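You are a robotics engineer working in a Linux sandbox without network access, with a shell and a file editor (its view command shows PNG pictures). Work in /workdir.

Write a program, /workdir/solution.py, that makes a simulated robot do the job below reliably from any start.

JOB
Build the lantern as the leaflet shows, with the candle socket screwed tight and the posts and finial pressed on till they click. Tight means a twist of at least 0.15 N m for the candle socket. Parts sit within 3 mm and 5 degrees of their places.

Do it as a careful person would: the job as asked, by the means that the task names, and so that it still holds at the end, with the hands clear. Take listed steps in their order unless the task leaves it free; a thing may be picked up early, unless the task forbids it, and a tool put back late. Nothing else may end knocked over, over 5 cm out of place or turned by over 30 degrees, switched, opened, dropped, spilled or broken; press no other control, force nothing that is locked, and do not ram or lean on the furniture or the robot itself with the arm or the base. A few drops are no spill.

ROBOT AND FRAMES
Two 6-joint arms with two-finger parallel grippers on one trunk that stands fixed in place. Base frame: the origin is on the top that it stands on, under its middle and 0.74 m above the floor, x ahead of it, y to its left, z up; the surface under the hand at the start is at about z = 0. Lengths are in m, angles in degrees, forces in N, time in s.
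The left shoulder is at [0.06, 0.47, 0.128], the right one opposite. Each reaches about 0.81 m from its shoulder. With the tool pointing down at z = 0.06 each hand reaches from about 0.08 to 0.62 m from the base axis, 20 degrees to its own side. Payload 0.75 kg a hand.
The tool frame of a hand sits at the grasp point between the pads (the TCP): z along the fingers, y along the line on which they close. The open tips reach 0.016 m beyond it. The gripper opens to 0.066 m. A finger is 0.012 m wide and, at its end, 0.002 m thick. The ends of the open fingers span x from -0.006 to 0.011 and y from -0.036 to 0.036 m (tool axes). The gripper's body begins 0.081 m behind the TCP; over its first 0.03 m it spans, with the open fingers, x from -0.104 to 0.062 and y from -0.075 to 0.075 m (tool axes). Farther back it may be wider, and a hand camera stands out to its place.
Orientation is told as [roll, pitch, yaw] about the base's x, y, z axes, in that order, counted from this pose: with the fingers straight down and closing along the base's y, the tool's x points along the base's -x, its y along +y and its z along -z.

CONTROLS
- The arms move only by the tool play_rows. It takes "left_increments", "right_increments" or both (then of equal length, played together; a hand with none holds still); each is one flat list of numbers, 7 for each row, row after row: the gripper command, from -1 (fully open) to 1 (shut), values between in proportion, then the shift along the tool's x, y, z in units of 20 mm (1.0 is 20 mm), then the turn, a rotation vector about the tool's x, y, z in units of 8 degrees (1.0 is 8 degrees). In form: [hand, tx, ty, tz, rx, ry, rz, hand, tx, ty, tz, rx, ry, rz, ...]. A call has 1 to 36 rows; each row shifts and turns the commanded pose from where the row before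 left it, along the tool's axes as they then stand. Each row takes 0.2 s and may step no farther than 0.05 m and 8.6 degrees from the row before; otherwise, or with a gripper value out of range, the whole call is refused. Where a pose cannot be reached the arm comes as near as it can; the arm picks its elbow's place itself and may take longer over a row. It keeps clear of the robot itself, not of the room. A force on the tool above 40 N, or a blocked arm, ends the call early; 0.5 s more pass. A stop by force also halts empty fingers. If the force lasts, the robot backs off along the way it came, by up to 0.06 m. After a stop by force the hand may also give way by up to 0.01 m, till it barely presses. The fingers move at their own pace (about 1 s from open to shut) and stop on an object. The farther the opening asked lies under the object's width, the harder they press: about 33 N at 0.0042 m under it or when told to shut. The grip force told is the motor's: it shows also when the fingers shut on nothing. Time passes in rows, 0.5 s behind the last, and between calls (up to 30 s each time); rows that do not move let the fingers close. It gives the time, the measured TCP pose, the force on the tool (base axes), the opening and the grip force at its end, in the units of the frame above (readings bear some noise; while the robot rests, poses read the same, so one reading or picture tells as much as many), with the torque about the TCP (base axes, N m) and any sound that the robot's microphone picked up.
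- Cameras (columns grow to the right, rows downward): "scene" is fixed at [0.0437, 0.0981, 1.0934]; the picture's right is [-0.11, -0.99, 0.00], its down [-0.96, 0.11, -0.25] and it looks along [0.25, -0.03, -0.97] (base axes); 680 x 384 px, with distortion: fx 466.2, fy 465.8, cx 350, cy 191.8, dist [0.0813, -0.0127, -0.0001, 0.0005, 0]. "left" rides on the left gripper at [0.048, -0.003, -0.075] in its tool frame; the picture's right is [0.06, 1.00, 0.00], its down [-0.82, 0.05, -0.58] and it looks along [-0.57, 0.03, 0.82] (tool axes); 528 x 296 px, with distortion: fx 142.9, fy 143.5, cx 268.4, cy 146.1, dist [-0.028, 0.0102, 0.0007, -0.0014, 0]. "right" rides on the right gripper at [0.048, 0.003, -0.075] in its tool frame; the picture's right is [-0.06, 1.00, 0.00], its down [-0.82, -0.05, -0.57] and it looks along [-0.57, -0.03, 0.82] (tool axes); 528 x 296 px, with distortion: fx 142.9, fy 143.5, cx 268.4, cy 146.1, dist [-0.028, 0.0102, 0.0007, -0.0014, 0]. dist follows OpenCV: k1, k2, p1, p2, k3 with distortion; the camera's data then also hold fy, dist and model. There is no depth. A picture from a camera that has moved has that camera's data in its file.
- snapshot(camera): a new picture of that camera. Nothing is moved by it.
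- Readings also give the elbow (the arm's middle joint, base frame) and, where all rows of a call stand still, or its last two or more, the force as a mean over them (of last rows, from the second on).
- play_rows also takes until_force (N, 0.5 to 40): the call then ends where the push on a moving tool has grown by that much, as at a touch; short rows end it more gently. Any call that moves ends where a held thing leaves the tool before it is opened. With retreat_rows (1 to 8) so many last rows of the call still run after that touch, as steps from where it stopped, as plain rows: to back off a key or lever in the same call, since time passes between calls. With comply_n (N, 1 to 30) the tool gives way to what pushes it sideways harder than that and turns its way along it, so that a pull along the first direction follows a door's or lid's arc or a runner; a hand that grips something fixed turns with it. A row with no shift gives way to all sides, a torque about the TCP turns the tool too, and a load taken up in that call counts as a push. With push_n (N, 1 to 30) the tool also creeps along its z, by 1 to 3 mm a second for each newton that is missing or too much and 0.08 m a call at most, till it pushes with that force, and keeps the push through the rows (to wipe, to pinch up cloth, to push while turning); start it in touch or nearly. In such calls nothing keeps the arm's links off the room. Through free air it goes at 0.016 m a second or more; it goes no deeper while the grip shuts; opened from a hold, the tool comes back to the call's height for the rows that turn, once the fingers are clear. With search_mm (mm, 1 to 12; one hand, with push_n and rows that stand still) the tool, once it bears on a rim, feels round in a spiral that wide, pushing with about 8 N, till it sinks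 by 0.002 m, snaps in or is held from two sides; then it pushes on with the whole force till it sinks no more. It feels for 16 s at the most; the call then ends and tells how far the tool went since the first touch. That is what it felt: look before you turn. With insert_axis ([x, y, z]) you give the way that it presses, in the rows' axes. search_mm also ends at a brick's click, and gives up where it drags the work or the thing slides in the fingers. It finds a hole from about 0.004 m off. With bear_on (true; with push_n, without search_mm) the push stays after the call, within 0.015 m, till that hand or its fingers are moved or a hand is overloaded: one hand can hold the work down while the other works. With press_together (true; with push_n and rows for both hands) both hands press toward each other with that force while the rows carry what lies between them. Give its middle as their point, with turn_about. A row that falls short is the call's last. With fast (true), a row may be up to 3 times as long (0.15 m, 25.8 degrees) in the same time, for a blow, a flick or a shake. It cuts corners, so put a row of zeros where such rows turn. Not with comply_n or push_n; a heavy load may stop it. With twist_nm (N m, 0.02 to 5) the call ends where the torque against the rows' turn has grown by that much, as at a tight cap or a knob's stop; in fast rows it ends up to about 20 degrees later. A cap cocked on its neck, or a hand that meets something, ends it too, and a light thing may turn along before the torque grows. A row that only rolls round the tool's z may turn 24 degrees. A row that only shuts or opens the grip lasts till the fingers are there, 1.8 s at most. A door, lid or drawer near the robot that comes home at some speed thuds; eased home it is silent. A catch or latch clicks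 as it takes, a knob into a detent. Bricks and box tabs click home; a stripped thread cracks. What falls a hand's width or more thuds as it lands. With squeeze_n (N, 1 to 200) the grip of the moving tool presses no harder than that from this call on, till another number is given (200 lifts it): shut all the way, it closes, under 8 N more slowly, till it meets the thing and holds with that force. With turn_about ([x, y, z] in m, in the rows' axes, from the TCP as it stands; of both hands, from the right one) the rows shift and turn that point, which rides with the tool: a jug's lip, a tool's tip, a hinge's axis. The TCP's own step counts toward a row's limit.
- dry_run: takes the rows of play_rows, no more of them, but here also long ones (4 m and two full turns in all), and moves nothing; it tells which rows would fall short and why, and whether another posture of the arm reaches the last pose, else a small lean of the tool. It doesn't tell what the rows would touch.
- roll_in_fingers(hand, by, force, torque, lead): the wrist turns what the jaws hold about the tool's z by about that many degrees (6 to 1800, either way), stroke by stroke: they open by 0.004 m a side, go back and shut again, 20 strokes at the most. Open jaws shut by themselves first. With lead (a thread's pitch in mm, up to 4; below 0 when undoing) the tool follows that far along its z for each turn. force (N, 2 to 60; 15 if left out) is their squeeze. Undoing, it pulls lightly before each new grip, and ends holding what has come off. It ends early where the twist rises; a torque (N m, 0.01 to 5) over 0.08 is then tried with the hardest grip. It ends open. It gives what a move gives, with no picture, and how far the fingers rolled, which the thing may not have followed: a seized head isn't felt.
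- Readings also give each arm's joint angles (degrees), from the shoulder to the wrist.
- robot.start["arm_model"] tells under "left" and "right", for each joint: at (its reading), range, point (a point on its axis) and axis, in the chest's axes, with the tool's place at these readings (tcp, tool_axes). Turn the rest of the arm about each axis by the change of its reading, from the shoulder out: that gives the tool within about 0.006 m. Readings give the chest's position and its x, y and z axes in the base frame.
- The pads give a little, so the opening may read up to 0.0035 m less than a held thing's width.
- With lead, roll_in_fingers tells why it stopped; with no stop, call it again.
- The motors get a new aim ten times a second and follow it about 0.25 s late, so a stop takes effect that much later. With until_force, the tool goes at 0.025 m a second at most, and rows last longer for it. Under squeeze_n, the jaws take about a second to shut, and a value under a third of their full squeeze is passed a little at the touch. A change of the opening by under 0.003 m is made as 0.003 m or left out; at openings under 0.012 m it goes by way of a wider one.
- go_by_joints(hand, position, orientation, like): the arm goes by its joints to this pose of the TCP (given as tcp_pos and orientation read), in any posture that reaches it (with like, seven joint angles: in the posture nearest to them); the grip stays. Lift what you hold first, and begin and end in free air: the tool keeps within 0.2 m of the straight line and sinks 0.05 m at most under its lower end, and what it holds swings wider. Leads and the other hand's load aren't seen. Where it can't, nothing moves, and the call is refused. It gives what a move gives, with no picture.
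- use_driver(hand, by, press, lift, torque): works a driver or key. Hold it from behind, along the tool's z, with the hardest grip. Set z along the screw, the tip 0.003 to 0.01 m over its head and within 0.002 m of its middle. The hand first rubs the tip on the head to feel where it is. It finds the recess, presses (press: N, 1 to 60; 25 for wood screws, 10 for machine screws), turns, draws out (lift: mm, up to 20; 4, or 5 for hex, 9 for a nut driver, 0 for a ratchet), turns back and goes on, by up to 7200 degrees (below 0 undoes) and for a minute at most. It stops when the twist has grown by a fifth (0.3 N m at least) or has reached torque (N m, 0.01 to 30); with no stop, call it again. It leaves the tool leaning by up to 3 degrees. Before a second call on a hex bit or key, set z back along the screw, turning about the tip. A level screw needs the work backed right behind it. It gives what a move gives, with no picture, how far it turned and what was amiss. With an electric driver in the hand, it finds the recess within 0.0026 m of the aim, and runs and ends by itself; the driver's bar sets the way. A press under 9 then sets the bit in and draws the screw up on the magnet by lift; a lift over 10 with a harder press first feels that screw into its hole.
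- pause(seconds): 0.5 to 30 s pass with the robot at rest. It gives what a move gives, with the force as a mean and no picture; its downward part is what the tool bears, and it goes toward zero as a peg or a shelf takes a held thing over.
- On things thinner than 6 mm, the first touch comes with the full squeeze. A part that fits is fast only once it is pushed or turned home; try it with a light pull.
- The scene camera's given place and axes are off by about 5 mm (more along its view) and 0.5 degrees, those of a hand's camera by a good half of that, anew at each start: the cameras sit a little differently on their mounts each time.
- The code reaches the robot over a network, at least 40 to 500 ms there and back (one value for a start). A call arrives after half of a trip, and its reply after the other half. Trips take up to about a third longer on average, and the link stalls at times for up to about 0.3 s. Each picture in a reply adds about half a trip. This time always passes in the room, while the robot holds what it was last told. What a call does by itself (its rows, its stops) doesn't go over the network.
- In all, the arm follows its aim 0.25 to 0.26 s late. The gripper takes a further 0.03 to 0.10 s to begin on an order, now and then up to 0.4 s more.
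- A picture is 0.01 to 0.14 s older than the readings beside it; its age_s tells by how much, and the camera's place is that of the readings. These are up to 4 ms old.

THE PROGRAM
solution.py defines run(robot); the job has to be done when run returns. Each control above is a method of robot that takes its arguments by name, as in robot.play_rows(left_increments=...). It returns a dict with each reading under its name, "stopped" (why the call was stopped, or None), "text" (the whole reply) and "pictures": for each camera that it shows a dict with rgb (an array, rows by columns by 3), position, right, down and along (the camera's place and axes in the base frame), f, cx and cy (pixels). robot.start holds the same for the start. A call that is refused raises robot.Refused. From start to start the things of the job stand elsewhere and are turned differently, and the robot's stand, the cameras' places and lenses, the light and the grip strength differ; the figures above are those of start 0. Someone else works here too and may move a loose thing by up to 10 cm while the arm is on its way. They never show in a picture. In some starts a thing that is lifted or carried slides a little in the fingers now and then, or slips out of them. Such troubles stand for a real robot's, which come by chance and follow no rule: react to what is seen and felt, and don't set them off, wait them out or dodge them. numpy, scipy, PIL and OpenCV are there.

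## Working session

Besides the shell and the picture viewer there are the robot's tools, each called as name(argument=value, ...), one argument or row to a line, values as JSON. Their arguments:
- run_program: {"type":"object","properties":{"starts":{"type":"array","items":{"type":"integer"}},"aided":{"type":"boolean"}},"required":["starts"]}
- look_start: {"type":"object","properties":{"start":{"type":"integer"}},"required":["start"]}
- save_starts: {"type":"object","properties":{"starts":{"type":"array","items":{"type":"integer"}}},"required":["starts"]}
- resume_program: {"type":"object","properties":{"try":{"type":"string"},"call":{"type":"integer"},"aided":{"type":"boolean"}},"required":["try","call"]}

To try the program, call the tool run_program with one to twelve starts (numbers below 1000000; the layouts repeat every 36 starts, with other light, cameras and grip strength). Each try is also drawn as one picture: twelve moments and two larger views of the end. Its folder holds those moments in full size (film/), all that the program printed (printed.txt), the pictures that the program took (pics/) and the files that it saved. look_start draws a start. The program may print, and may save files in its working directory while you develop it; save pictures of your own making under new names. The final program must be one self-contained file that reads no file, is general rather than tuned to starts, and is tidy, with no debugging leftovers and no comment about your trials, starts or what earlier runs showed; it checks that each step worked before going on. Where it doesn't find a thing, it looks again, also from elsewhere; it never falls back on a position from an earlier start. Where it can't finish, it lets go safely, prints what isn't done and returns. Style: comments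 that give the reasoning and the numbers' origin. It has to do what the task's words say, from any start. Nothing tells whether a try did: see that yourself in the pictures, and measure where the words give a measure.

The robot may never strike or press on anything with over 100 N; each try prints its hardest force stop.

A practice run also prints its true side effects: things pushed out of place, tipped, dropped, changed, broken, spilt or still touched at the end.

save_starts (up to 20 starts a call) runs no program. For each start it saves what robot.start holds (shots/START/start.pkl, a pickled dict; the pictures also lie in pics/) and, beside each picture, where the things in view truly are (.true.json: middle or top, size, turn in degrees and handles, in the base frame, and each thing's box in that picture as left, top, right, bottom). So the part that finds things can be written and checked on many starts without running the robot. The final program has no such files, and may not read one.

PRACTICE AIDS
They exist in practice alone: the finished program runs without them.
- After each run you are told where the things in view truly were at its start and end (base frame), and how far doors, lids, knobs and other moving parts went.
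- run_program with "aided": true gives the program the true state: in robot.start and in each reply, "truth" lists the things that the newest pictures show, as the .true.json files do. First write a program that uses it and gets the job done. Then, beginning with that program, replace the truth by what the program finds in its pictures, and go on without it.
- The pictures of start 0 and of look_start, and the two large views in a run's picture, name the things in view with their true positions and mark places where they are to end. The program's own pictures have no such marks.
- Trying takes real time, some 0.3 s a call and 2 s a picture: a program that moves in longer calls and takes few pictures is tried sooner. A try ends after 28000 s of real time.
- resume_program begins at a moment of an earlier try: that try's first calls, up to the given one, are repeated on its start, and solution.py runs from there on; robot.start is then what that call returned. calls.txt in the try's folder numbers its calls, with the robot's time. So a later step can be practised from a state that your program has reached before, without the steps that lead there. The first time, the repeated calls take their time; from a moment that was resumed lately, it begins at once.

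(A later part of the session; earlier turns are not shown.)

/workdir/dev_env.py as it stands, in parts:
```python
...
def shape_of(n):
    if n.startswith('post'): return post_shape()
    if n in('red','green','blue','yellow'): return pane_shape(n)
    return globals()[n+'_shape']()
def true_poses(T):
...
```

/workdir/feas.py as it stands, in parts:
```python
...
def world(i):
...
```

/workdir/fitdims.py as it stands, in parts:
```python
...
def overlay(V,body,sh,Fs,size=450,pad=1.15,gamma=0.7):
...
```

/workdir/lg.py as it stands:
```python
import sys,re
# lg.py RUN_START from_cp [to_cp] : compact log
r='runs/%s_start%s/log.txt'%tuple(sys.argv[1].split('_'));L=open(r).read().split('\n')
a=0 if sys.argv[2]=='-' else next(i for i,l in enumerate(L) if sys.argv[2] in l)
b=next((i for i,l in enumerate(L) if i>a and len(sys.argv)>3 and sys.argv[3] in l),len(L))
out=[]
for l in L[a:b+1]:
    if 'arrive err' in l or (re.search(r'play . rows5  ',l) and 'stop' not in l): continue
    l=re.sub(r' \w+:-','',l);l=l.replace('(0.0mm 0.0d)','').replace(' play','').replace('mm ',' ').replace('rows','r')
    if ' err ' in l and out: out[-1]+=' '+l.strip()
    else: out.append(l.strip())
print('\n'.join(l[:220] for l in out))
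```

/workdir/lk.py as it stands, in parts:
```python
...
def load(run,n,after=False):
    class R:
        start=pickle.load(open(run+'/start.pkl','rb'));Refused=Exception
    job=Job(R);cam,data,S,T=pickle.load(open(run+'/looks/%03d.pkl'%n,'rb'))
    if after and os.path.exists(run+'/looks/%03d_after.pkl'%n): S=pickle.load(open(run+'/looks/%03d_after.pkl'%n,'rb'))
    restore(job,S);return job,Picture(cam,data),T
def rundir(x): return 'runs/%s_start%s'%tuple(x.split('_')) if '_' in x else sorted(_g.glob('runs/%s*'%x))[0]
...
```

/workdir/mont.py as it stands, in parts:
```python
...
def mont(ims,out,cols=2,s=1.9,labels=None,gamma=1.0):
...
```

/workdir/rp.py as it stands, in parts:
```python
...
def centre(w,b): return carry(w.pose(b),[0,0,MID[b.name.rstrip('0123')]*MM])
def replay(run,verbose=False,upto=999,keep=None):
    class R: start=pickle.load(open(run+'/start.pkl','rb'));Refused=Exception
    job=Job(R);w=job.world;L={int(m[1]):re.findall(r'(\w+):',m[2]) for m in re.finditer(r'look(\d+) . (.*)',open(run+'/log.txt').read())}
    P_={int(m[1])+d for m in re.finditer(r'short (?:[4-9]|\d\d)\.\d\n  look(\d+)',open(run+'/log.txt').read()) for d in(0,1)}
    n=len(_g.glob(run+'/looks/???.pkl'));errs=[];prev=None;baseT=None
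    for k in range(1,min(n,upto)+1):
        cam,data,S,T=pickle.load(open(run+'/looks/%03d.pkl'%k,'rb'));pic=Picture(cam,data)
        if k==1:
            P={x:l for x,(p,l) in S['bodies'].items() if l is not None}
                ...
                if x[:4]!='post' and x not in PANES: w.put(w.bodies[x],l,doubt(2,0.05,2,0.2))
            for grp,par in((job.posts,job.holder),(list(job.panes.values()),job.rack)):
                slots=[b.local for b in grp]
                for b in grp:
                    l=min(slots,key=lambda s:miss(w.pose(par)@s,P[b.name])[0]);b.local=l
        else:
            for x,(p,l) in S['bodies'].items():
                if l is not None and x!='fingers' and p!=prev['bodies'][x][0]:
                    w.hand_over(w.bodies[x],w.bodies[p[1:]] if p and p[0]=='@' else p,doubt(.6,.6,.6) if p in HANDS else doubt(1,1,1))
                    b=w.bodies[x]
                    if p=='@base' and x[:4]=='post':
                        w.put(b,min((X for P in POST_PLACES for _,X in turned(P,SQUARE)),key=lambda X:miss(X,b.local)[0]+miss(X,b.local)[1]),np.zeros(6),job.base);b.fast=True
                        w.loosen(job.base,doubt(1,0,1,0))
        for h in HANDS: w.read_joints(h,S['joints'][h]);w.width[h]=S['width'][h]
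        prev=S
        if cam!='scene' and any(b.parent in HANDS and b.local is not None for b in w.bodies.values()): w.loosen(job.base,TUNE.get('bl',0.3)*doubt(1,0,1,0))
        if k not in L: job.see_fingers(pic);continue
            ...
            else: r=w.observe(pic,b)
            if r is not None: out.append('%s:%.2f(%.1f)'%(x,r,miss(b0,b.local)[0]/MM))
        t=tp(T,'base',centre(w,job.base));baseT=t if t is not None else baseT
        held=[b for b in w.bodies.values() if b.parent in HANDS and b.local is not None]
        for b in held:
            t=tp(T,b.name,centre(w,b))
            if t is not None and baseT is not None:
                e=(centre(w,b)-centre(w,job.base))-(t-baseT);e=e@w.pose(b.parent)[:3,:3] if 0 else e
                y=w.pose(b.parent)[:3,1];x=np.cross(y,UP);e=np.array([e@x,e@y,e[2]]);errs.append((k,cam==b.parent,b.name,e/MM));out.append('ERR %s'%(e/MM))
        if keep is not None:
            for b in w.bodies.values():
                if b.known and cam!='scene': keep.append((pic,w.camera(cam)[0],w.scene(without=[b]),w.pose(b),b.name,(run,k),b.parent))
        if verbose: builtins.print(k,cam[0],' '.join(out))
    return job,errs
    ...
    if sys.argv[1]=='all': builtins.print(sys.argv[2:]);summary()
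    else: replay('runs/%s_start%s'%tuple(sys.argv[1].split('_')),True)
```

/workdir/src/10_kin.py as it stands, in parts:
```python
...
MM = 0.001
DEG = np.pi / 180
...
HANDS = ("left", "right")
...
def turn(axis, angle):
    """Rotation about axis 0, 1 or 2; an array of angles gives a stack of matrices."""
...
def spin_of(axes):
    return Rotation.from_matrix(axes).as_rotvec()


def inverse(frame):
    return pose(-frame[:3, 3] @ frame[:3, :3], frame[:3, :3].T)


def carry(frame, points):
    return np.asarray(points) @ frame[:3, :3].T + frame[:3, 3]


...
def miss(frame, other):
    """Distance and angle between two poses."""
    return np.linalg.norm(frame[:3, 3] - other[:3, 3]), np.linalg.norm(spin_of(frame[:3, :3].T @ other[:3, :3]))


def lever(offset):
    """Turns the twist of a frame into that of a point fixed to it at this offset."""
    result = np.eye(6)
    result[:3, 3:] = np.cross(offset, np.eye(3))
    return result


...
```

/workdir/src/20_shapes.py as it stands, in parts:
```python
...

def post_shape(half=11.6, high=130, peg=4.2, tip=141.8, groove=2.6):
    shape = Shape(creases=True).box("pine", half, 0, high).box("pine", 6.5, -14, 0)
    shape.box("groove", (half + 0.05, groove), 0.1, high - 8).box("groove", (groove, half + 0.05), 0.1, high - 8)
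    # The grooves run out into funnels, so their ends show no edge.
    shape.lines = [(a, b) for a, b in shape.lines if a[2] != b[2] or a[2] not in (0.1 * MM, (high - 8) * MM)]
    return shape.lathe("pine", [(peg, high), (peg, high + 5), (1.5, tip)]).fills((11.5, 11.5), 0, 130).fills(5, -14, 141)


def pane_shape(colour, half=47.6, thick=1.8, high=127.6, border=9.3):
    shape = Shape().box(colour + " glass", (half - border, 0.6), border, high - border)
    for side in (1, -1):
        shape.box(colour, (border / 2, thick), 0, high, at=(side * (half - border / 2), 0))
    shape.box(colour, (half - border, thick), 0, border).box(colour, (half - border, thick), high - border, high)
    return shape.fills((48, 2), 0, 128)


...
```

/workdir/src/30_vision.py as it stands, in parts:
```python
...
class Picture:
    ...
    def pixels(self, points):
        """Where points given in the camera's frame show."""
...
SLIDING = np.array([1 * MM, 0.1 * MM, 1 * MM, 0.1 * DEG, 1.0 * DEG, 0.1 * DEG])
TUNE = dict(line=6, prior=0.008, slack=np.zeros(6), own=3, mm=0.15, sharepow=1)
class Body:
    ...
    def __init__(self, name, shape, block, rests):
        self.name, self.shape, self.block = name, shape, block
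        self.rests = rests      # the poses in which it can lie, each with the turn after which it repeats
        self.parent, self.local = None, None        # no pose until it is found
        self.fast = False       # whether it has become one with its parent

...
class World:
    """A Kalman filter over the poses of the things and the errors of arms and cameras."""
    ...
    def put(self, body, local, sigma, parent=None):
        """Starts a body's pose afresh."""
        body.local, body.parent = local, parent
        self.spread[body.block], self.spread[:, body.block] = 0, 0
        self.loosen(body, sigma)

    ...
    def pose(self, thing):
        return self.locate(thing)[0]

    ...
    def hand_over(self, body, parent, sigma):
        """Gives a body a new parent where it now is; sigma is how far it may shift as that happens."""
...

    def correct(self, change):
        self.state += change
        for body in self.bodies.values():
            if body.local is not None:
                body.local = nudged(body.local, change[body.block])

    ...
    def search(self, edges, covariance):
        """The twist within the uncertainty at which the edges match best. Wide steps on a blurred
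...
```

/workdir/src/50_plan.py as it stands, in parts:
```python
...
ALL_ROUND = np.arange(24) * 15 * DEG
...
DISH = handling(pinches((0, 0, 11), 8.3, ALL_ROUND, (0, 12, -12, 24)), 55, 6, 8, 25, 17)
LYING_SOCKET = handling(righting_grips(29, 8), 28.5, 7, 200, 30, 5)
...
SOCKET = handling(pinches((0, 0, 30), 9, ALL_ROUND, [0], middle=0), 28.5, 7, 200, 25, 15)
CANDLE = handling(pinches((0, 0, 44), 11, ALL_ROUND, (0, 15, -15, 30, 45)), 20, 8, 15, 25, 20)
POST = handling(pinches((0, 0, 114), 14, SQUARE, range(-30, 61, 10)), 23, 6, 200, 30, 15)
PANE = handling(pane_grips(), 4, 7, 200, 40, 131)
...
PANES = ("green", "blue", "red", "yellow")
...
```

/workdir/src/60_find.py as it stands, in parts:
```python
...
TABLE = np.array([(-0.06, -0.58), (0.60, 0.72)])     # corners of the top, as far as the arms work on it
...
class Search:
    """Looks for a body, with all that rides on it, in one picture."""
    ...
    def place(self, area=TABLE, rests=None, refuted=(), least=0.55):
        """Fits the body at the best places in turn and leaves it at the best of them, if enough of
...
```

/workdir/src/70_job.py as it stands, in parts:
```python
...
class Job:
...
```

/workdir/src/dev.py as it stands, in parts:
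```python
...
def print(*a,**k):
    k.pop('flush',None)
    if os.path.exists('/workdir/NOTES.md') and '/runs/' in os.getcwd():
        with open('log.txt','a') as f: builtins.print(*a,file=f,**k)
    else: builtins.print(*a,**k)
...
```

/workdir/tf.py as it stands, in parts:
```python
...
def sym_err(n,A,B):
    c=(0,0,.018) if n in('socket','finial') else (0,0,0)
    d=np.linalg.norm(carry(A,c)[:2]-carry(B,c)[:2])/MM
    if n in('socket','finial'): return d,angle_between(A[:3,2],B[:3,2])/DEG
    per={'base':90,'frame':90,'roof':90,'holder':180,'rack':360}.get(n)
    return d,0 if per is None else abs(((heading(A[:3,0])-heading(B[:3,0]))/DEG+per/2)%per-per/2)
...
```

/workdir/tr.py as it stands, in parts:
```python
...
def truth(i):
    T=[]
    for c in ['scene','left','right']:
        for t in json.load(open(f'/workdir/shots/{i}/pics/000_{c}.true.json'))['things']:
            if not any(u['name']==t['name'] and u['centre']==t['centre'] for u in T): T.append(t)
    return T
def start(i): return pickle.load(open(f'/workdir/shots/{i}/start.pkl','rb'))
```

View /workdir/v/a.png

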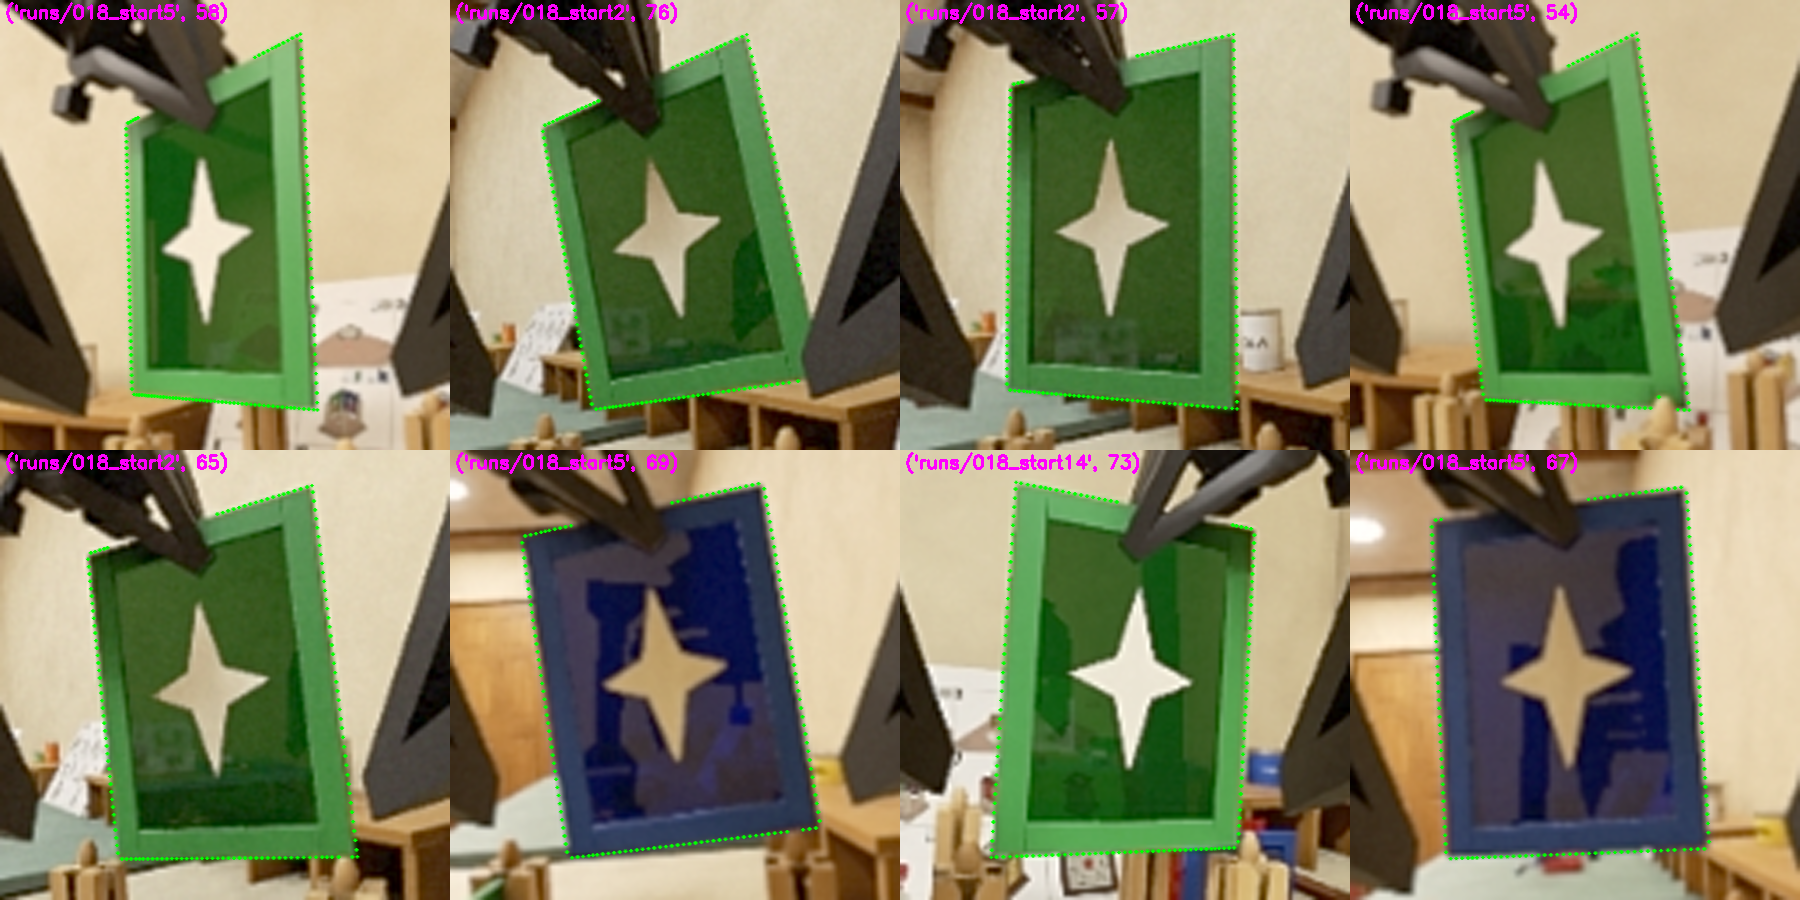

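```bash
cd /workdir; export OMP_NUM_THREADS=1 OPENBLAS_NUM_THREADS=1; sed -i 's/def pane_shape(colour, half=47.6, thick=1.8, high=127.6, border=9.3)/def pane_shape(colour, half=47.8, thick=1.95, high=127.8, border=10.8)/; s/def post_shape(half=11.6, high=130, peg=4.2, tip=141.8, groove=2.6)/def post_shape(half=11.5, high=130.1, peg=4.2, tip=141.7, groove=2.6)/' src/20_shapes.py
(for r in 018_14 018_23; do echo $r; python3 rp.py $r; done > f1.txt &); for r in 018_2 018_5; do echo $r; python3 rp.py $r; done > f2.txt; sleep 8; cat f1.txt f2.txt | python3 -c "
import sys,re
L=sys.stdin.read().split('\n')
for i,l in enumerate(L):
    m=re.search(r'ERR \[(.*)\]',l)
    if l.startswith('018') or (m and max(abs(float(x)) for x in m[1].split())>1.7): print(l[:150])"
```

```text
018_14
16 l base:0.85(0.3) post0:0.90(0.8) ERR [ 1.55  1.14 11.75]
22 l base:0.87(0.2) post0:0.89(1.7) ERR [4.14 0.71 0.57]
28 l base:0.87(2.6) post0:0.91(1.7) ERR [4.94 3.76 0.46]
29 r base:0.82(2.0) post0:0.91(10.5) ERR [-0.75  2.29 -0.31]
30 l base:0.97(0.5) post0:0.85(0.4) ERR [-1.74  1.2  -0.52]
34 l base:0.97(0.6) post0:0.69(0.7) ERR [ 2.29 -0.31 -0.62]
43 l base:0.85(0.3) post1:0.92(0.8) ERR [-0.62 -0.24  1.77]
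79 l base:0.92(0.1) blue:0.82(2.0) ERR [-2.02  1.01 -3.83]
94 l base:0.88(0.1) red:0.62(3.6) ERR [ 1.82  1.13 -0.32]
96 l base:0.88(0.0) red:0.67(0.3) ERR [ 1.17  1.86 -0.01]
100 l base:0.87(0.1) red:0.74(0.3) ERR [ 1.02  1.84 -0.21]
101 r base:0.75(0.2) red:0.95(2.0) ERR [0.18 2.08 0.21]
102 l base:0.88(0.2) red:0.70(0.2) ERR [0.77 1.97 0.08]
103 r base:0.74(0.1) red:0.83(0.1) ERR [ 0.65  1.81 -0.02]
108 l base:0.87(0.1) red:0.74(0.1) ERR [0.45 1.88 0.29]
109 r base:0.77(0.3) red:0.96(0.3) ERR [ 0.25  1.73 -0.03]
112 l base:0.88(0.2) red:0.76(0.2) ERR [ 1.27  1.89 -0.45]
113 r base:0.77(0.1) red:0.92(1.3) ERR [ 0.98  2.1  -0.27]
119 l base:0.89(0.4) ERR [ 2.04  1.1  -0.54]
120 r base:0.72(0.2) ERR [ 1.95  1.27 -0.5 ]
018_23
018_2
50 l base:0.80(0.1) green:0.79(0.3) ERR [-3.08 -0.13  0.25]
68 l base:0.81(0.0) green:0.81(1.1) ERR [-10.53   0.24  -2.94]
76 r base:0.94(0.4) ERR [-1.93  0.44 -0.45]
018_5
68 l base:0.76(0.1) blue:0.93(0.1) ERR [-2.29 -0.46 -0.36]
72 l base:0.82(0.8) blue:0.88(1.7) ERR [-2.78 -0.22 -1.39]
76 s base:0.57(1.2) ERR [  8.02  -0.36 -69.83]
77 l base:0.26(0.0) ERR [  7.87   0.23 -69.6 ]
78 r base:0.19(0.0) ERR [  7.87   0.26 -70.6 ]
```

```bash
cd /workdir; python3 lg.py 018_14 'checkpoint blue' | cut -c1-150 | head -30; python3 lk.py 018_14 96,97,98,99 post0,post1,post2,post3,red
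```

```text
== checkpoint blue call 224 cpu 23
PLAN red left lean 50 50 cost 3.7
#225 t384 r r27  F[ 1  0 -4] w65.8 g0
#226 t391 l r30  F[ 3 -4  3] w18.4 g0 travel err [1.5 -0.9 -5.5] [0.6 0.6 -0.1]d
look92 l red:0.98(0.3 0.2d)
#229 t395 l r8  F[ 4 -3  4] w18.4 g0 slide err [1.5 0.3 0.4] [0.2 0.0 0.2]d
look93 l red:0.85(0.4 0.3d)
#231 t396 l r3 {'squeeze_n': 200} F[1 0 3] w2.4 g33 slide err [-1.3 1.1 -0.4] [0.2 0.2 -0.0]d
#233 t405 l r32  F[  0 -14   6] w2.4 g33 travel err [-4.1 2.1 2.4] [-0.3 -0.5 0.1]d
#234 t411 r r27  F[1 0 4] w65.8 g0
look94 l post0:0.00 post3:0.85 red:0.54
look95 r base:0.78 post0:0.89(0.2 0.0d) post1:0.81(0.1 0.0d) post2:0.44(0.1 0.0d) post3:0.73(0.1 0.0d) red:0.91(1.5 0.1d)
look96 l post0:0.80 post3:0.92 red:0.62(4.6 2.4d)
look97 r base:0.82 post0:0.92 post1:0.79 post2:0.32 post3:0.90 red:0.88(0.1 0.1d)
#241 t418 l r8  F[-1 -6 12] w2.4 g33 slide err [0.0 1.9 13.3] [-1.4 -0.9 -0.3]d
short 13.3
look98 r base:0.79 post0:0.87 post1:0.81 post2:0.49 post3:0.88 red:0.89(2.0 1.1d)
look99 l post0:0.89 post3:0.92 red:0.68(1.0 0.4d)
#244 t420 l r4  F[ 1 12 -6] w2.4 g33 slide err [0.5 2.0 -0.5] [-0.2 -0.2 -0.0]d travel err [-1.4 0.2 -1.5] [0.0 -0.1 -0.2]d
look100 l post0:0.92 post3:0.88 red:0.60(4.4 1.4d)
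look101 r base:0.71 post0:0.91 post1:0.76 post2:0.41 post3:0.70 red:0.98(3.8 1.5d)
look102 l post0:0.86 post3:0.91 red:0.60(0.1 0.1d)
look103 r base:0.59 post0:0.90 post1:0.78 post2:0.35 post3:0.89 red:0.90(0.2 0.1d)
#251 t426 l r8  F[-1 -6 12] w2.5 g33 slide err [-1.2 0.1 14.2] [-1.4 -0.6 -0.3]d
short 14.2
look104 r base:0.58 post0:0.90 post1:0.78 post2:0.40 post3:0.84 red:0.87(1.2 0.7d)
look105 l post0:0.86 post3:0.92 red:0.80(1.4 0.5d)
#254 t428 l r4  F[-1 13 -6] w2.4 g33 slide err [-0.3 -0.5 0.2] [-0.2 -0.2 0.2]d travel err [0.2 -0.1 0.5] [-0.3 -0.1 0.0]d
look106 l post0:1.00 post3:0.85 red:0.56(5.5 1.8d)
look107 r base:0.73 post0:0.90 post1:0.78 post2:0.41 post3:0.73 red:0.99(4.6 1.6d)
```

View /workdir/v/a.png

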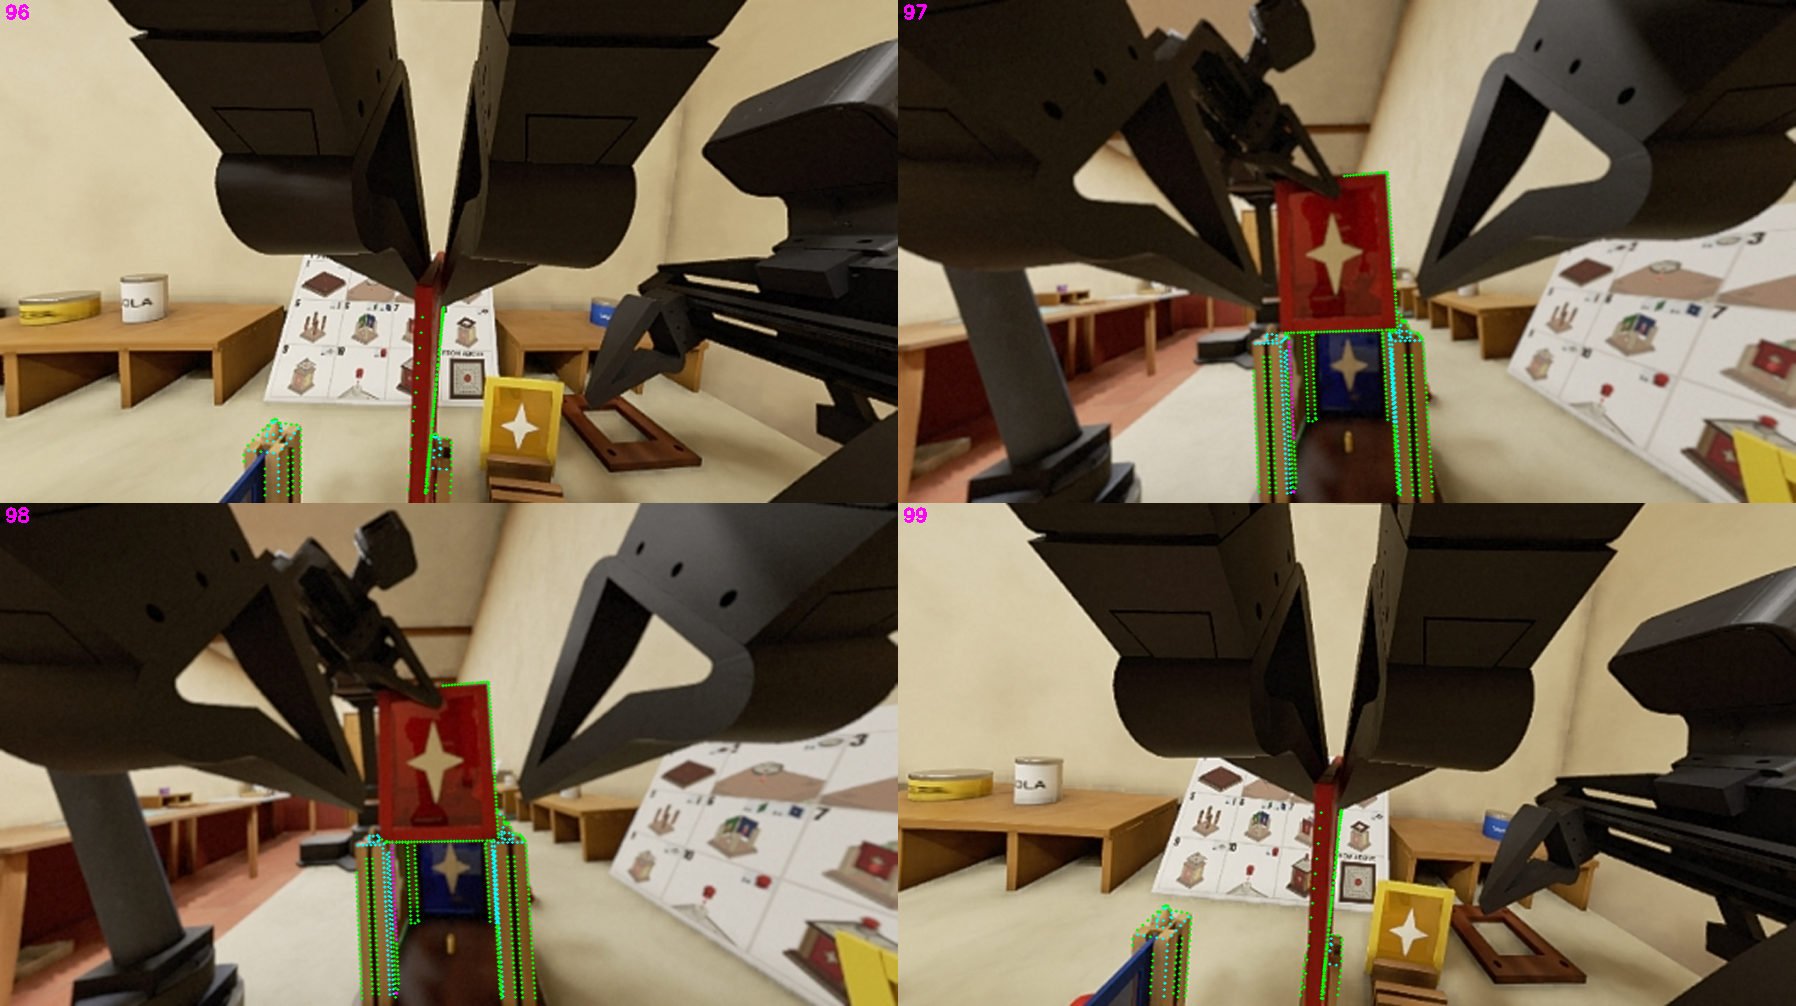

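```bash
cd /workdir; export OMP_NUM_THREADS=1 OPENBLAS_NUM_THREADS=1; python3 - <<'E'
p='src/30_vision.py';s=open(p).read()
s=s.replace('''    def correct(self, change):''','''    def clasp(self, body, hand, grip, wobble):
        """Gives a body to the hand that has shut on it. The pads centre it and square it to
        themselves, to within the wobble; along them it stays where it was seen to be."""
        seen, meant = inverse(self.pose(hand)) @ self.pose(body), inverse(grip)
        rolled = np.zeros(6)
        if body.turned:
            meant = meant @ pose(axes=turn(2, spin_of(meant[:3, :3].T @ seen[:3, :3])[2]))
            rolled[3:] = meant[:3, 2] * 1.5 * DEG
        off = seen @ inverse(meant)
        self.put(body, pose(off[:3, 3] * (1, 0, 1), turn(1, spin_of(off[:3, :3])[1])) @ meant,
                 SLIDING + np.array([0, 0, 0, wobble, 0, wobble]), hand)
        rolled = lever(body.local[:3, 3]) @ rolled
        self.spread[body.block, body.block] += np.outer(rolled, rolled)

    def correct(self, change):''')
s=s.replace('''        self.fast = False ''','''        self.turned = name in ("dish", "socket", "candle", "roof", "finial")    # round where it is gripped
        self.fast = False ''')
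open(p,'w').write(s)
p='rp.py';s=open(p).read()
s=s.replace('''                    w.hand_over(w.bodies[x],''','''                    if p in HANDS:
                        how=POST if x[:4]=='post' else PANE if x in PANES else {'dish':DISH,'candle':CANDLE,'socket':SOCKET if prev['bodies'][x][0] else LYING_SOCKET}[x]
                        g0=inverse(w.pose(w.bodies[x]))@w.pose(p);g=min((g for _,g in how.grips),key=lambda g:miss(g,g0)[0]*10+miss(g,g0)[1])
                        if w.bodies[x].turned and how is LYING_SOCKET: g=min((pose(axes=turn(2,a))@g for _,g in how.grips for a in ALL_ROUND),key=lambda g:miss(g,g0)[0]*10+miss(g,g0)[1])
                        w.clasp(w.bodies[x],p,g,TUNE.get('wob',.15)*DEG*(8 if x=='dish' else 1));continue
                    w.hand_over(w.bodies[x],''')
s=s.replace("out.append('ERR %s'%(e/MM))","out.append('ERR %s'%(e/MM)+(' inhand y%.2f rx%.2f rz%.2f'%inh(b) if not b.turned else ''))")
s=s.replace("def replay(","def inh(b):\n    L=b.local;k=np.argmax(abs(L[1,:2]));n=L[:3,k]*np.sign(L[1,k]);return (L[:3,3]@n)/MM,n[2]/DEG,-n[0]/DEG\ndef replay(")
open(p,'w').write(s)
E
(python3 rp.py all > f1.txt &); python3 rp.py 018_14 | tail -56 | cut -c1-120 | grep -v "^[0-9]* r" ; sleep 50; cat f1.txt
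```

```text
57 l base:0.82(0.2) post3:0.84(0.0) ERR [0.07 0.99 0.23] inhand y-0.00 rx-0.17 rz-0.08
58 l base:0.87(0.1)
59 l base:0.90(0.2) post2:0.74(0.0)
60 l post2:0.89(0.0)
61 l base:0.87(0.4) post2:0.95(0.1) ERR [-0.19  0.8  -1.22] inhand y0.00 rx-0.02 rz0.00
63 l base:0.84(0.1) post2:0.95(0.1) ERR [-1.11  0.81  0.5 ] inhand y0.01 rx-0.11 rz0.06
66 l base:0.88(0.4) post2:0.92(0.2) ERR [-1.35  0.23 -1.1 ] inhand y-0.01 rx-0.04 rz0.09
67 l base:0.87(0.2)
71 l base:0.86(0.1) green:0.96(0.7) ERR [ 0.59 -0.96  0.06] inhand y-0.01 rx0.09 rz0.07
73 l base:0.88(0.1) green:0.97(0.2) ERR [ 1.12 -0.9   0.05] inhand y-0.01 rx0.08 rz0.09
74 l base:0.94(0.1) green:0.93(0.1) ERR [ 0.69 -1.22  0.11] inhand y-0.01 rx0.07 rz0.10
77 l blue:0.00(0.0)
78 l blue:0.00(0.0)
79 l base:0.94(0.1) blue:0.84(1.0) ERR [-2.2   1.22 -3.81] inhand y-0.00 rx0.07 rz-0.23
81 l base:0.93(0.1) blue:0.91(0.1) ERR [ 0.4   1.2  -0.39] inhand y-0.03 rx0.05 rz-0.19
85 l base:0.97(0.4) blue:0.71(0.3) ERR [ 1.35  1.52 -0.25] inhand y-0.03 rx0.03 rz-0.08
87 l base:0.94(0.2) blue:0.94(0.0) ERR [-0.12  0.76 -0.07] inhand y-0.07 rx0.04 rz-0.06
90 l base:0.80(0.3) ERR [1.36 0.4  0.54] inhand y-0.04 rx0.07 rz-0.07
91 l base:0.85(0.1) blue:0.83(1.7)
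92 l red:0.98(0.3)
93 l red:0.69(0.2)
94 l base:0.84(0.1) red:0.89(0.3) ERR [ 2.04  0.49 -1.5 ] inhand y-0.00 rx0.05 rz0.07
96 l base:0.93(0.1) red:0.90(0.5) ERR [1.01 0.8  0.43] inhand y-0.02 rx0.15 rz-0.15
100 l base:0.92(0.3) red:0.93(0.3) ERR [1.15 0.65 0.63] inhand y-0.03 rx0.08 rz-0.07
102 l base:0.93(0.2) red:0.70(0.1) ERR [0.6  0.82 0.66] inhand y-0.05 rx0.04 rz-0.01
106 l base:0.92(0.5) red:0.98(0.3) ERR [ 0.78 -0.32  0.31] inhand y-0.06 rx-0.01 rz0.00
108 l base:0.92(0.0) red:0.60(0.1) ERR [0.17 0.61 0.73] inhand y-0.06 rx-0.03 rz0.04
112 l base:0.94(0.1) red:1.00(0.1) ERR [1.04 0.86 0.23] inhand y-0.09 rx-0.02 rz0.03
114 l base:0.91(0.1) red:0.69(0.1) ERR [0.08 0.19 0.37] inhand y-0.10 rx-0.02 rz0.07
118 s base:0.85(1.3) ERR [ 1.7  -0.71 -0.37] inhand y-0.09 rx-0.03 rz0.08
119 l base:0.92(0.4) ERR [1.92 0.11 0.27] inhand y-0.09 rx-0.03 rz0.08
```

```bash
cd /workdir; sleep 15; cat f1.txt; python3 lg.py 018_14 'checkpoint post3' 'checkpoint blue' | cut -c1-170 | head -42
```

```text
[]
  post 111 med [0.58 0.43 0.43] p90 [1.42 1.09 1.22] max [ 5.7  3.7 11. ] mean [0.11 0.42 0.53]
  pane 68 med [0.6  0.48 0.34] p90 [1.81 1.   0.79] max [10.6  1.5  3.8] mean [0.1  0.19 0.01]
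  other 24 med [0.9  0.3  0.69] p90 [3.68 0.74 3.1 ] max [4.8 0.8 3.3] mean [-1.21  0.25  0.88]
== checkpoint post3 call 164 cpu 17
[[ 3.4382  1.2989  3.6336  1.6485]
[10.3185  1.3063  5.8409  1.6558]
[ 2.3252  1.285   2.9367  1.6346]
[ 3.0916  1.263   4.8059  1.6126]]
PLAN green right lean 40 40 cost 1.3
#165 t269 r r31  F[0 0 3] w17.6 g0 travel err [-2.7 2.7 -1.7] [-0.2 0.5 0.2]d
look68 r base:0.62 green:0.76
#168 t273 r r8  F[1 0 3] w17.6 g0 slide err [1.1 -0.4 0.4] [-0.1 0.2 -0.3]d
look69 r green:0.72
#170 t275 r r3 {'squeeze_n': 200} F[ 0 -1  3] w2.4 g33 slide err [2.1 -0.6 1.4] [0.3 0.1 -0.4]d
#172 t280 l r17  F[5 2 5] w35.1 g0
#173 t284 r r16  F[ 2 13  7] w2.4 g33 travel err [1.5 1.8 -3.5] [-0.5 -0.1 -0.3]d
#174 t291 l r29  F[ 0 -2  4] w66.0 g0
look70 r post2:0.93(0.2 0.2d) post3:0.92(0.2 0.1d) green:0.88(1.0 0.8d)
look71 l base:0.88 post0:0.86(0.3 0.3d) post1:0.95(0.2 0.2d) post2:0.94(0.4 0.3d) post3:0.97(0.3 0.1d) green:0.96(1.7 0.2d)
look72 r base:1.00 post2:0.96(0.2 0.1d) post3:0.92(0.2 0.1d) green:0.94(0.2 0.1d)
look73 l base:0.89 post0:0.84(0.1 0.2d) post1:0.93(0.1 0.0d) post2:0.96(0.1 0.2d) post3:0.98(0.1 0.0d) green:0.97(0.1 0.0d)
#181 t297 r r8  F[ 3 11  4] w2.4 g33 slide err [0.2 0.0 1.1] [-0.2 0.1 0.1]d
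short 1.1
#182 t302 r r21  F[0 0 5] w2.4 g33 slide err [1.0 0.8 1.8] [0.0 0.2 -0.4]d
short -0.2
look74 l base:1.00 post1:0.92(0.1 0.1d) post2:0.96(0.0 0.1d) post3:0.97 green:1.00(0.3 0.1d)
look75 r base:1.00 post0:1.00(0.2 0.1d) post1:0.70(0.3 0.2d) post3:0.97
RESULT green [1.1 0.3 -0.5] [-0.1 0.1 -0.3]d
TRUE green pane [  0.4417  54.7431 100.    ] yaw -180.0 tilt 0 [0.036, 0.164] base ([0.224, 0.061, 0.026], 81.0)
#185 t305 r r3  F[0 1 0] w18.4 g0
#186 t306 r r6  F[ 1 -1 -5] w18.4 g0 slide err [-0.7 0.5 1.0] [0.3 0.2 0.1]d
look76 r base:0.82 green:0.63(2.8 2.8d)
RESULT green [-1.2 -1.2 -0.9] [0.5 0.5 2.4]d
TRUE green pane [  0.4417  54.7431 100.    ] yaw -180.0 tilt 0 [0.036, 0.164] base ([0.224, 0.061, 0.026], 81.0)
== checkpoint green call 187 cpu 20
PLAN blue left lean 40 40 cost 2.3
#188 t313 r r29  F[ 4 -3  4] w18.4 g0
#189 t320 l r31  F[ 4 -6  0] w17.6 g0 travel err [0.9 -0.5 -4.9] [0.7 0.7 -0.1]d
look77 l blue:0.00
#193 t325 l r8  F[ 2 -3  4] w17.6 g0 slide err [-0.3 -0.4 3.0] [-0.3 -0.3 -0.1]d
look78 l blue:0.11
#195 t327 l r3 {'squeeze_n': 200} F[-5  8  1] w2.4 g33 slide err [1.3 -0.1 -2.3] [0.1 -0.1 0.4]d
#197 t335 l r29  F[  2 -10   5] w2.4 g33 travel err [-4.7 3.5 3.0] [-0.8 -0.3 -0.0]d
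#198 t341 r r27  F[-3 -5  0] w65.8 g0
look79 l post0:0.93(0.1 0.1d) post3:0.87 blue:0.97(15.5 5.8d)
```

```bash
cd /workdir; export OMP_NUM_THREADS=1 OPENBLAS_NUM_THREADS=1; python3 rp.py 016_2 | grep ERR | cut -c1-120 | head -26
```

```text
14 l base:0.98(0.1) dish:0.87(1.0) ERR [-1.08  0.01  1.55]
15 r base:0.81(0.1) dish:0.95(3.0) ERR [-4.84 -0.22  2.87]
16 l base:0.97(0.1) dish:0.89(0.4) ERR [-4.51  0.04  3.11]
17 r base:0.78(0.1) dish:0.79(0.6) ERR [-3.93  0.17  3.27]
18 r base:0.84(0.0) dish:0.74(0.5) ERR [-3.1   0.84  3.21]
19 l base:0.83(0.4) dish:0.82(0.1) ERR [-2.88  0.73  3.09]
23 l base:0.84(0.2) socket:0.74(0.2) ERR [-1.13 -0.    0.48]
24 r base:0.85(0.1) ERR [-1.11 -0.07  0.48]
25 l base:0.66(0.1) socket:0.69(0.3) ERR [-1.14  0.53  0.09]
26 r base:0.85(0.0) socket:0.92(0.2) ERR [-1.15  0.49  0.19]
27 r base:0.87(0.1) socket:0.90(0.3) ERR [-0.38 -0.47 -0.24]
28 l base:0.77(0.2) socket:0.77(0.1) ERR [-1.05  0.04 -0.01]
32 l base:0.94(0.1) dish:0.85(0.1) socket:0.87(0.2) ERR [ 0.14  0.76 -1.28]
33 r base:0.84(0.1) dish:0.69(0.4) socket:0.86(0.2) ERR [ 0.3   0.75 -0.03]
34 l base:0.95(0.1) dish:0.91(0.1) socket:0.95(0.1) ERR [ 0.72  0.45 -0.6 ]
35 r base:0.90(0.0) dish:0.74(0.1) socket:0.82(0.8) ERR [ 0.24  0.5  -0.19]
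36 r base:0.97(0.1) socket:0.96(0.3) ERR [-0.13  0.23  0.77]
37 l base:0.99(0.3) socket:0.93(0.0) ERR [0.1  0.16 0.57]
47 l base:1.00(0.2) socket:0.83(0.5) candle:0.98(0.3) ERR [-0.34  0.52 -0.29]
48 r base:0.94(0.3) socket:0.74(0.1) candle:1.00(1.1) ERR [-0.5   0.49  0.91]
49 l base:1.00(0.1) socket:0.85(0.2) candle:0.94(0.1) ERR [-0.77  0.3   0.93]
50 r base:0.93(0.1) socket:0.71(0.1) candle:0.95(0.2) ERR [-0.65  0.26  1.04]
51 r base:0.96(0.1) ERR [-1.04 -0.25  0.85]
52 l base:1.00(0.2) candle:1.00(0.1) ERR [-0.76 -0.29  0.26]
56 l base:0.95(0.3) post0:0.83(0.1) ERR [-0.47 -0.28  0.06] inhand y-0.01 rx-0.07 rz0.02
57 r base:0.84(0.1) post0:0.92(0.2) ERR [ 0.02  0.22 -0.18] inhand y-0.02 rx-0.07 rz0.03
```

```bash
cd /workdir; export OMP_NUM_THREADS=1 OPENBLAS_NUM_THREADS=1; cat > rv.py <<'E'
from rp import *
import fd
K=[];ns=[int(x) for x in sys.argv[2].split(',')];replay('runs/%s_start%s'%tuple(sys.argv[1].split('_')),keep=K,upto=max(ns))
class B: shape=None
V=[v for v in K if v[4]==sys.argv[3] and v[5][1] in ns]
mont([fd.overlay([v[:3]],B,shape_of(v[4]),[v[3]],450,1.5)[0] for v in V],'v/a.png',4,1,[v[5][1] for v in V])
E
python3 rv.py 016_2 13,14,15,17 dish; grep -h "TRUE drip" runs/016_start2/log.txt | head -3; sed -n '/PLAN dish/,/checkpoint dish/p' runs/016_start2/log.txt | grep -E "look|squeeze"
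```

```text
   TRUE drip dish [-0.5736 -0.8192 42.    ] yaw -150.0 tilt 0 [0.036, 0.048] base ([0.183, 0.166, 0.026], 35.0)
   TRUE drip dish [-0.5736 -0.8192 42.    ] yaw -150.0 tilt 0 [0.036, 0.048] base ([0.183, 0.166, 0.026], 35.0)
  look12 l base:- dish:0.80(0.1mm 0.0d)
  look13 l dish:0.68(0.0mm 0.0d)
  #27 t70 play l rows3 {'squeeze_n': 8} F[2 1 1] w53.4 g9  
  look14 l base:0.98(0.0mm 0.0d) dish:0.86(1.3mm 3.1d)
  look15 r base:0.81(0.0mm 0.0d) dish:0.73(0.2mm 0.2d)
  look16 l base:0.97(0.0mm 0.0d) dish:0.89(0.1mm 0.4d)
  look17 r base:0.82(0.0mm 0.0d) dish:0.81(0.1mm 0.1d)
  look18 r base:0.82(0.0mm 0.0d) dish:0.83(0.2mm 1.1d)
  look19 l base:0.85(0.0mm 0.0d) dish:0.87(0.4mm 0.7d)
  look20 l base:0.91(0.0mm 0.0d) dish:0.93(1.0mm 0.5d)
```

View /workdir/v/a.png

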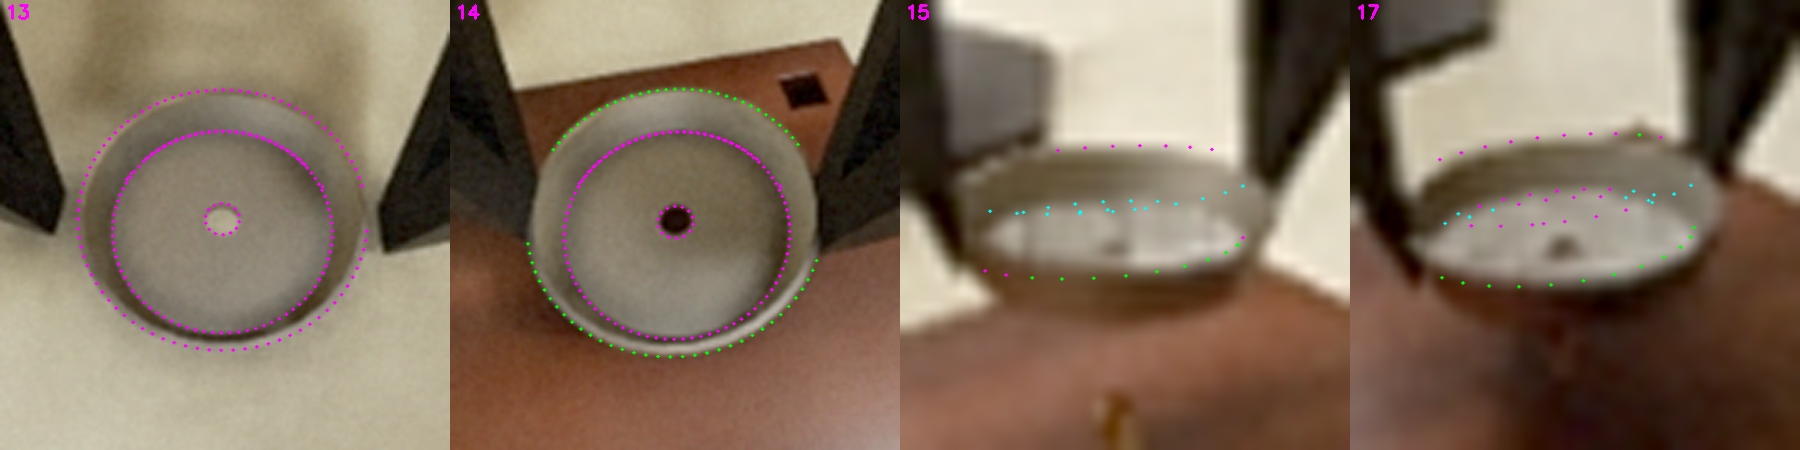

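```bash
cd /workdir; export OMP_NUM_THREADS=1 OPENBLAS_NUM_THREADS=1
cat > t19.py <<'E'
from tf import *
for i in (13,21,22):
    class R: start=start(i)
    job=Job(R);w=job.world;pic=Picture('scene',R.start['pictures']['scene']);T=true_poses(truth(i))
    for b,area in((job.leaflet,np.array([(.38,-.1),(.6,.28)])),(job.shelves,0),(job.base,TABLE)):
        if b is job.shelves: y=job.leaflet.local[1,3];area=np.array([(.46,y-.05),(.58,y+.05)])
        Search.log.clear();ok=Search(w,pic,b).place(area,b.rests[:1],least=.4 if b is job.shelves else .55)
        print(i,b.name,ok,max(Search.log,key=lambda l:l[0]*l[1]),w.state[w.mount['scene']]/w.SCENE, b.name in T and sym_err(b.name,w.pose(b),T[b.name]))
E
python3 t19.py
```

```text
13 leaflet True (0.11, 0.96, array([ 0.495, -0.014])) [ 0.6866 -0.6615 -0.8554  0.8823  0.3801 -0.6013] False
13 shelves True (0.15, 0.6, array([0.485, 0.014])) [ 0.9685 -0.4256 -0.1547  0.6933  1.106  -0.4277] False
13 base True (0.61, 0.86, array([0.312, 0.025])) [ 0.9908  0.1605 -0.2979  0.7055  0.847  -0.2487] (np.float64(3.6088851929377284), np.float64(0.3352685802422073))
21 leaflet True (0.09, 0.78, array([0.554, 0.078])) [ 0.7854  0.4908  1.9342  0.2456 -2.4579  0.3268] False
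21 shelves True (0.11, 0.53, array([0.572, 0.073])) [ 0.9082 -0.6307  1.1212  1.9606 -2.1806 -0.8752] False
21 base True (0.64, 0.76, array([0.237, 0.081])) [ 0.8816  0.1142  0.7392  1.9934 -2.693  -1.2525] (np.float64(38.16630943525943), np.float64(1.6618184797250706))
22 leaflet True (0.1, 1.0, array([0.558, 0.093])) [ 0.5711  0.9542 -1.0961  1.2429 -0.1216  0.8828] False
22 shelves True (0.14, 0.57, array([0.548, 0.07 ])) [ 1.2239  1.3954 -0.5045  0.8583  0.5871  1.1513] False
22 base True (0.68, 0.89, array([0.176, 0.169])) [ 1.4217  1.2182 -0.3785  0.8658  0.7783  1.1873] (np.float64(6.22403541274957), np.float64(0.17766633054404934))
```

```bash
cd /workdir; export OMP_NUM_THREADS=1 OPENBLAS_NUM_THREADS=1; cat > t20.py <<'E'
from lk import *
for r in('018_14','018_23','018_2','018_5'):
    run=rundir(r);out=[]
    for f in sorted(_g.glob(run+'/looks/???.pkl')):
        cam,data,S,T=pickle.load(open(f,'rb'));T=list(T.values()) if isinstance(T,dict) else T
        for t in T:
            if t['name']=='roof finial':
                v=(tuple(t['centre'][:2]),t['yaw'],t['tilt'])
                if not out or out[-1][1]!=v: out.append((f[-7:-4],v))
    builtins.print(r,out[::max(1,len(out)//8)]+out[-1:])
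ims=[]
for r,ns in(('018_14',(1,118)),('018_23',(1,42))):
    for n in ns:
        job,pic,T=load(rundir(r),n);c=pic.pixels(carry(inverse(pic.given),job.world.pose(job.finial)[:3,3])).astype(int);ims.append(pic.rgb[max(c[1]-20,0):c[1]+20,c[0]-20:c[0]+20].astype(np.uint8))
mont(ims,'v/a.png',4,8)
E
python3 t20.py
```

```text
Traceback (most recent call last):
  File "/workdir/t20.py", line 4, in <module>
    for f in sorted(_g.glob(run+'/looks/???.pkl')):
                    ^^
NameError: name '_g' is not defined
```

```bash
cd /workdir; export OMP_NUM_THREADS=1 OPENBLAS_NUM_THREADS=1; sed -i '1a import glob as _g' t20.py; python3 t20.py
```

```text
018_14 [('001', ((0.353, 0.209), -89.0, 82)), ('052', ((0.358, 0.209), -26.0, 80)), ('052', ((0.358, 0.209), -26.0, 80))]
018_23 [('001', ((0.182, 0.263), -11.0, 82)), ('025', ((0.181, 0.258), -74.0, 80)), ('025', ((0.181, 0.258), -74.0, 80))]
018_2 [('001', ((0.454, 0.336), 156.0, 82)), ('014', ((0.455, 0.338), 107.0, 82)), ('014', ((0.455, 0.338), 107.0, 82))]
018_5 [('001', ((0.183, 0.394), 2.0, 82)), ('001', ((0.183, 0.394), 2.0, 82))]
```

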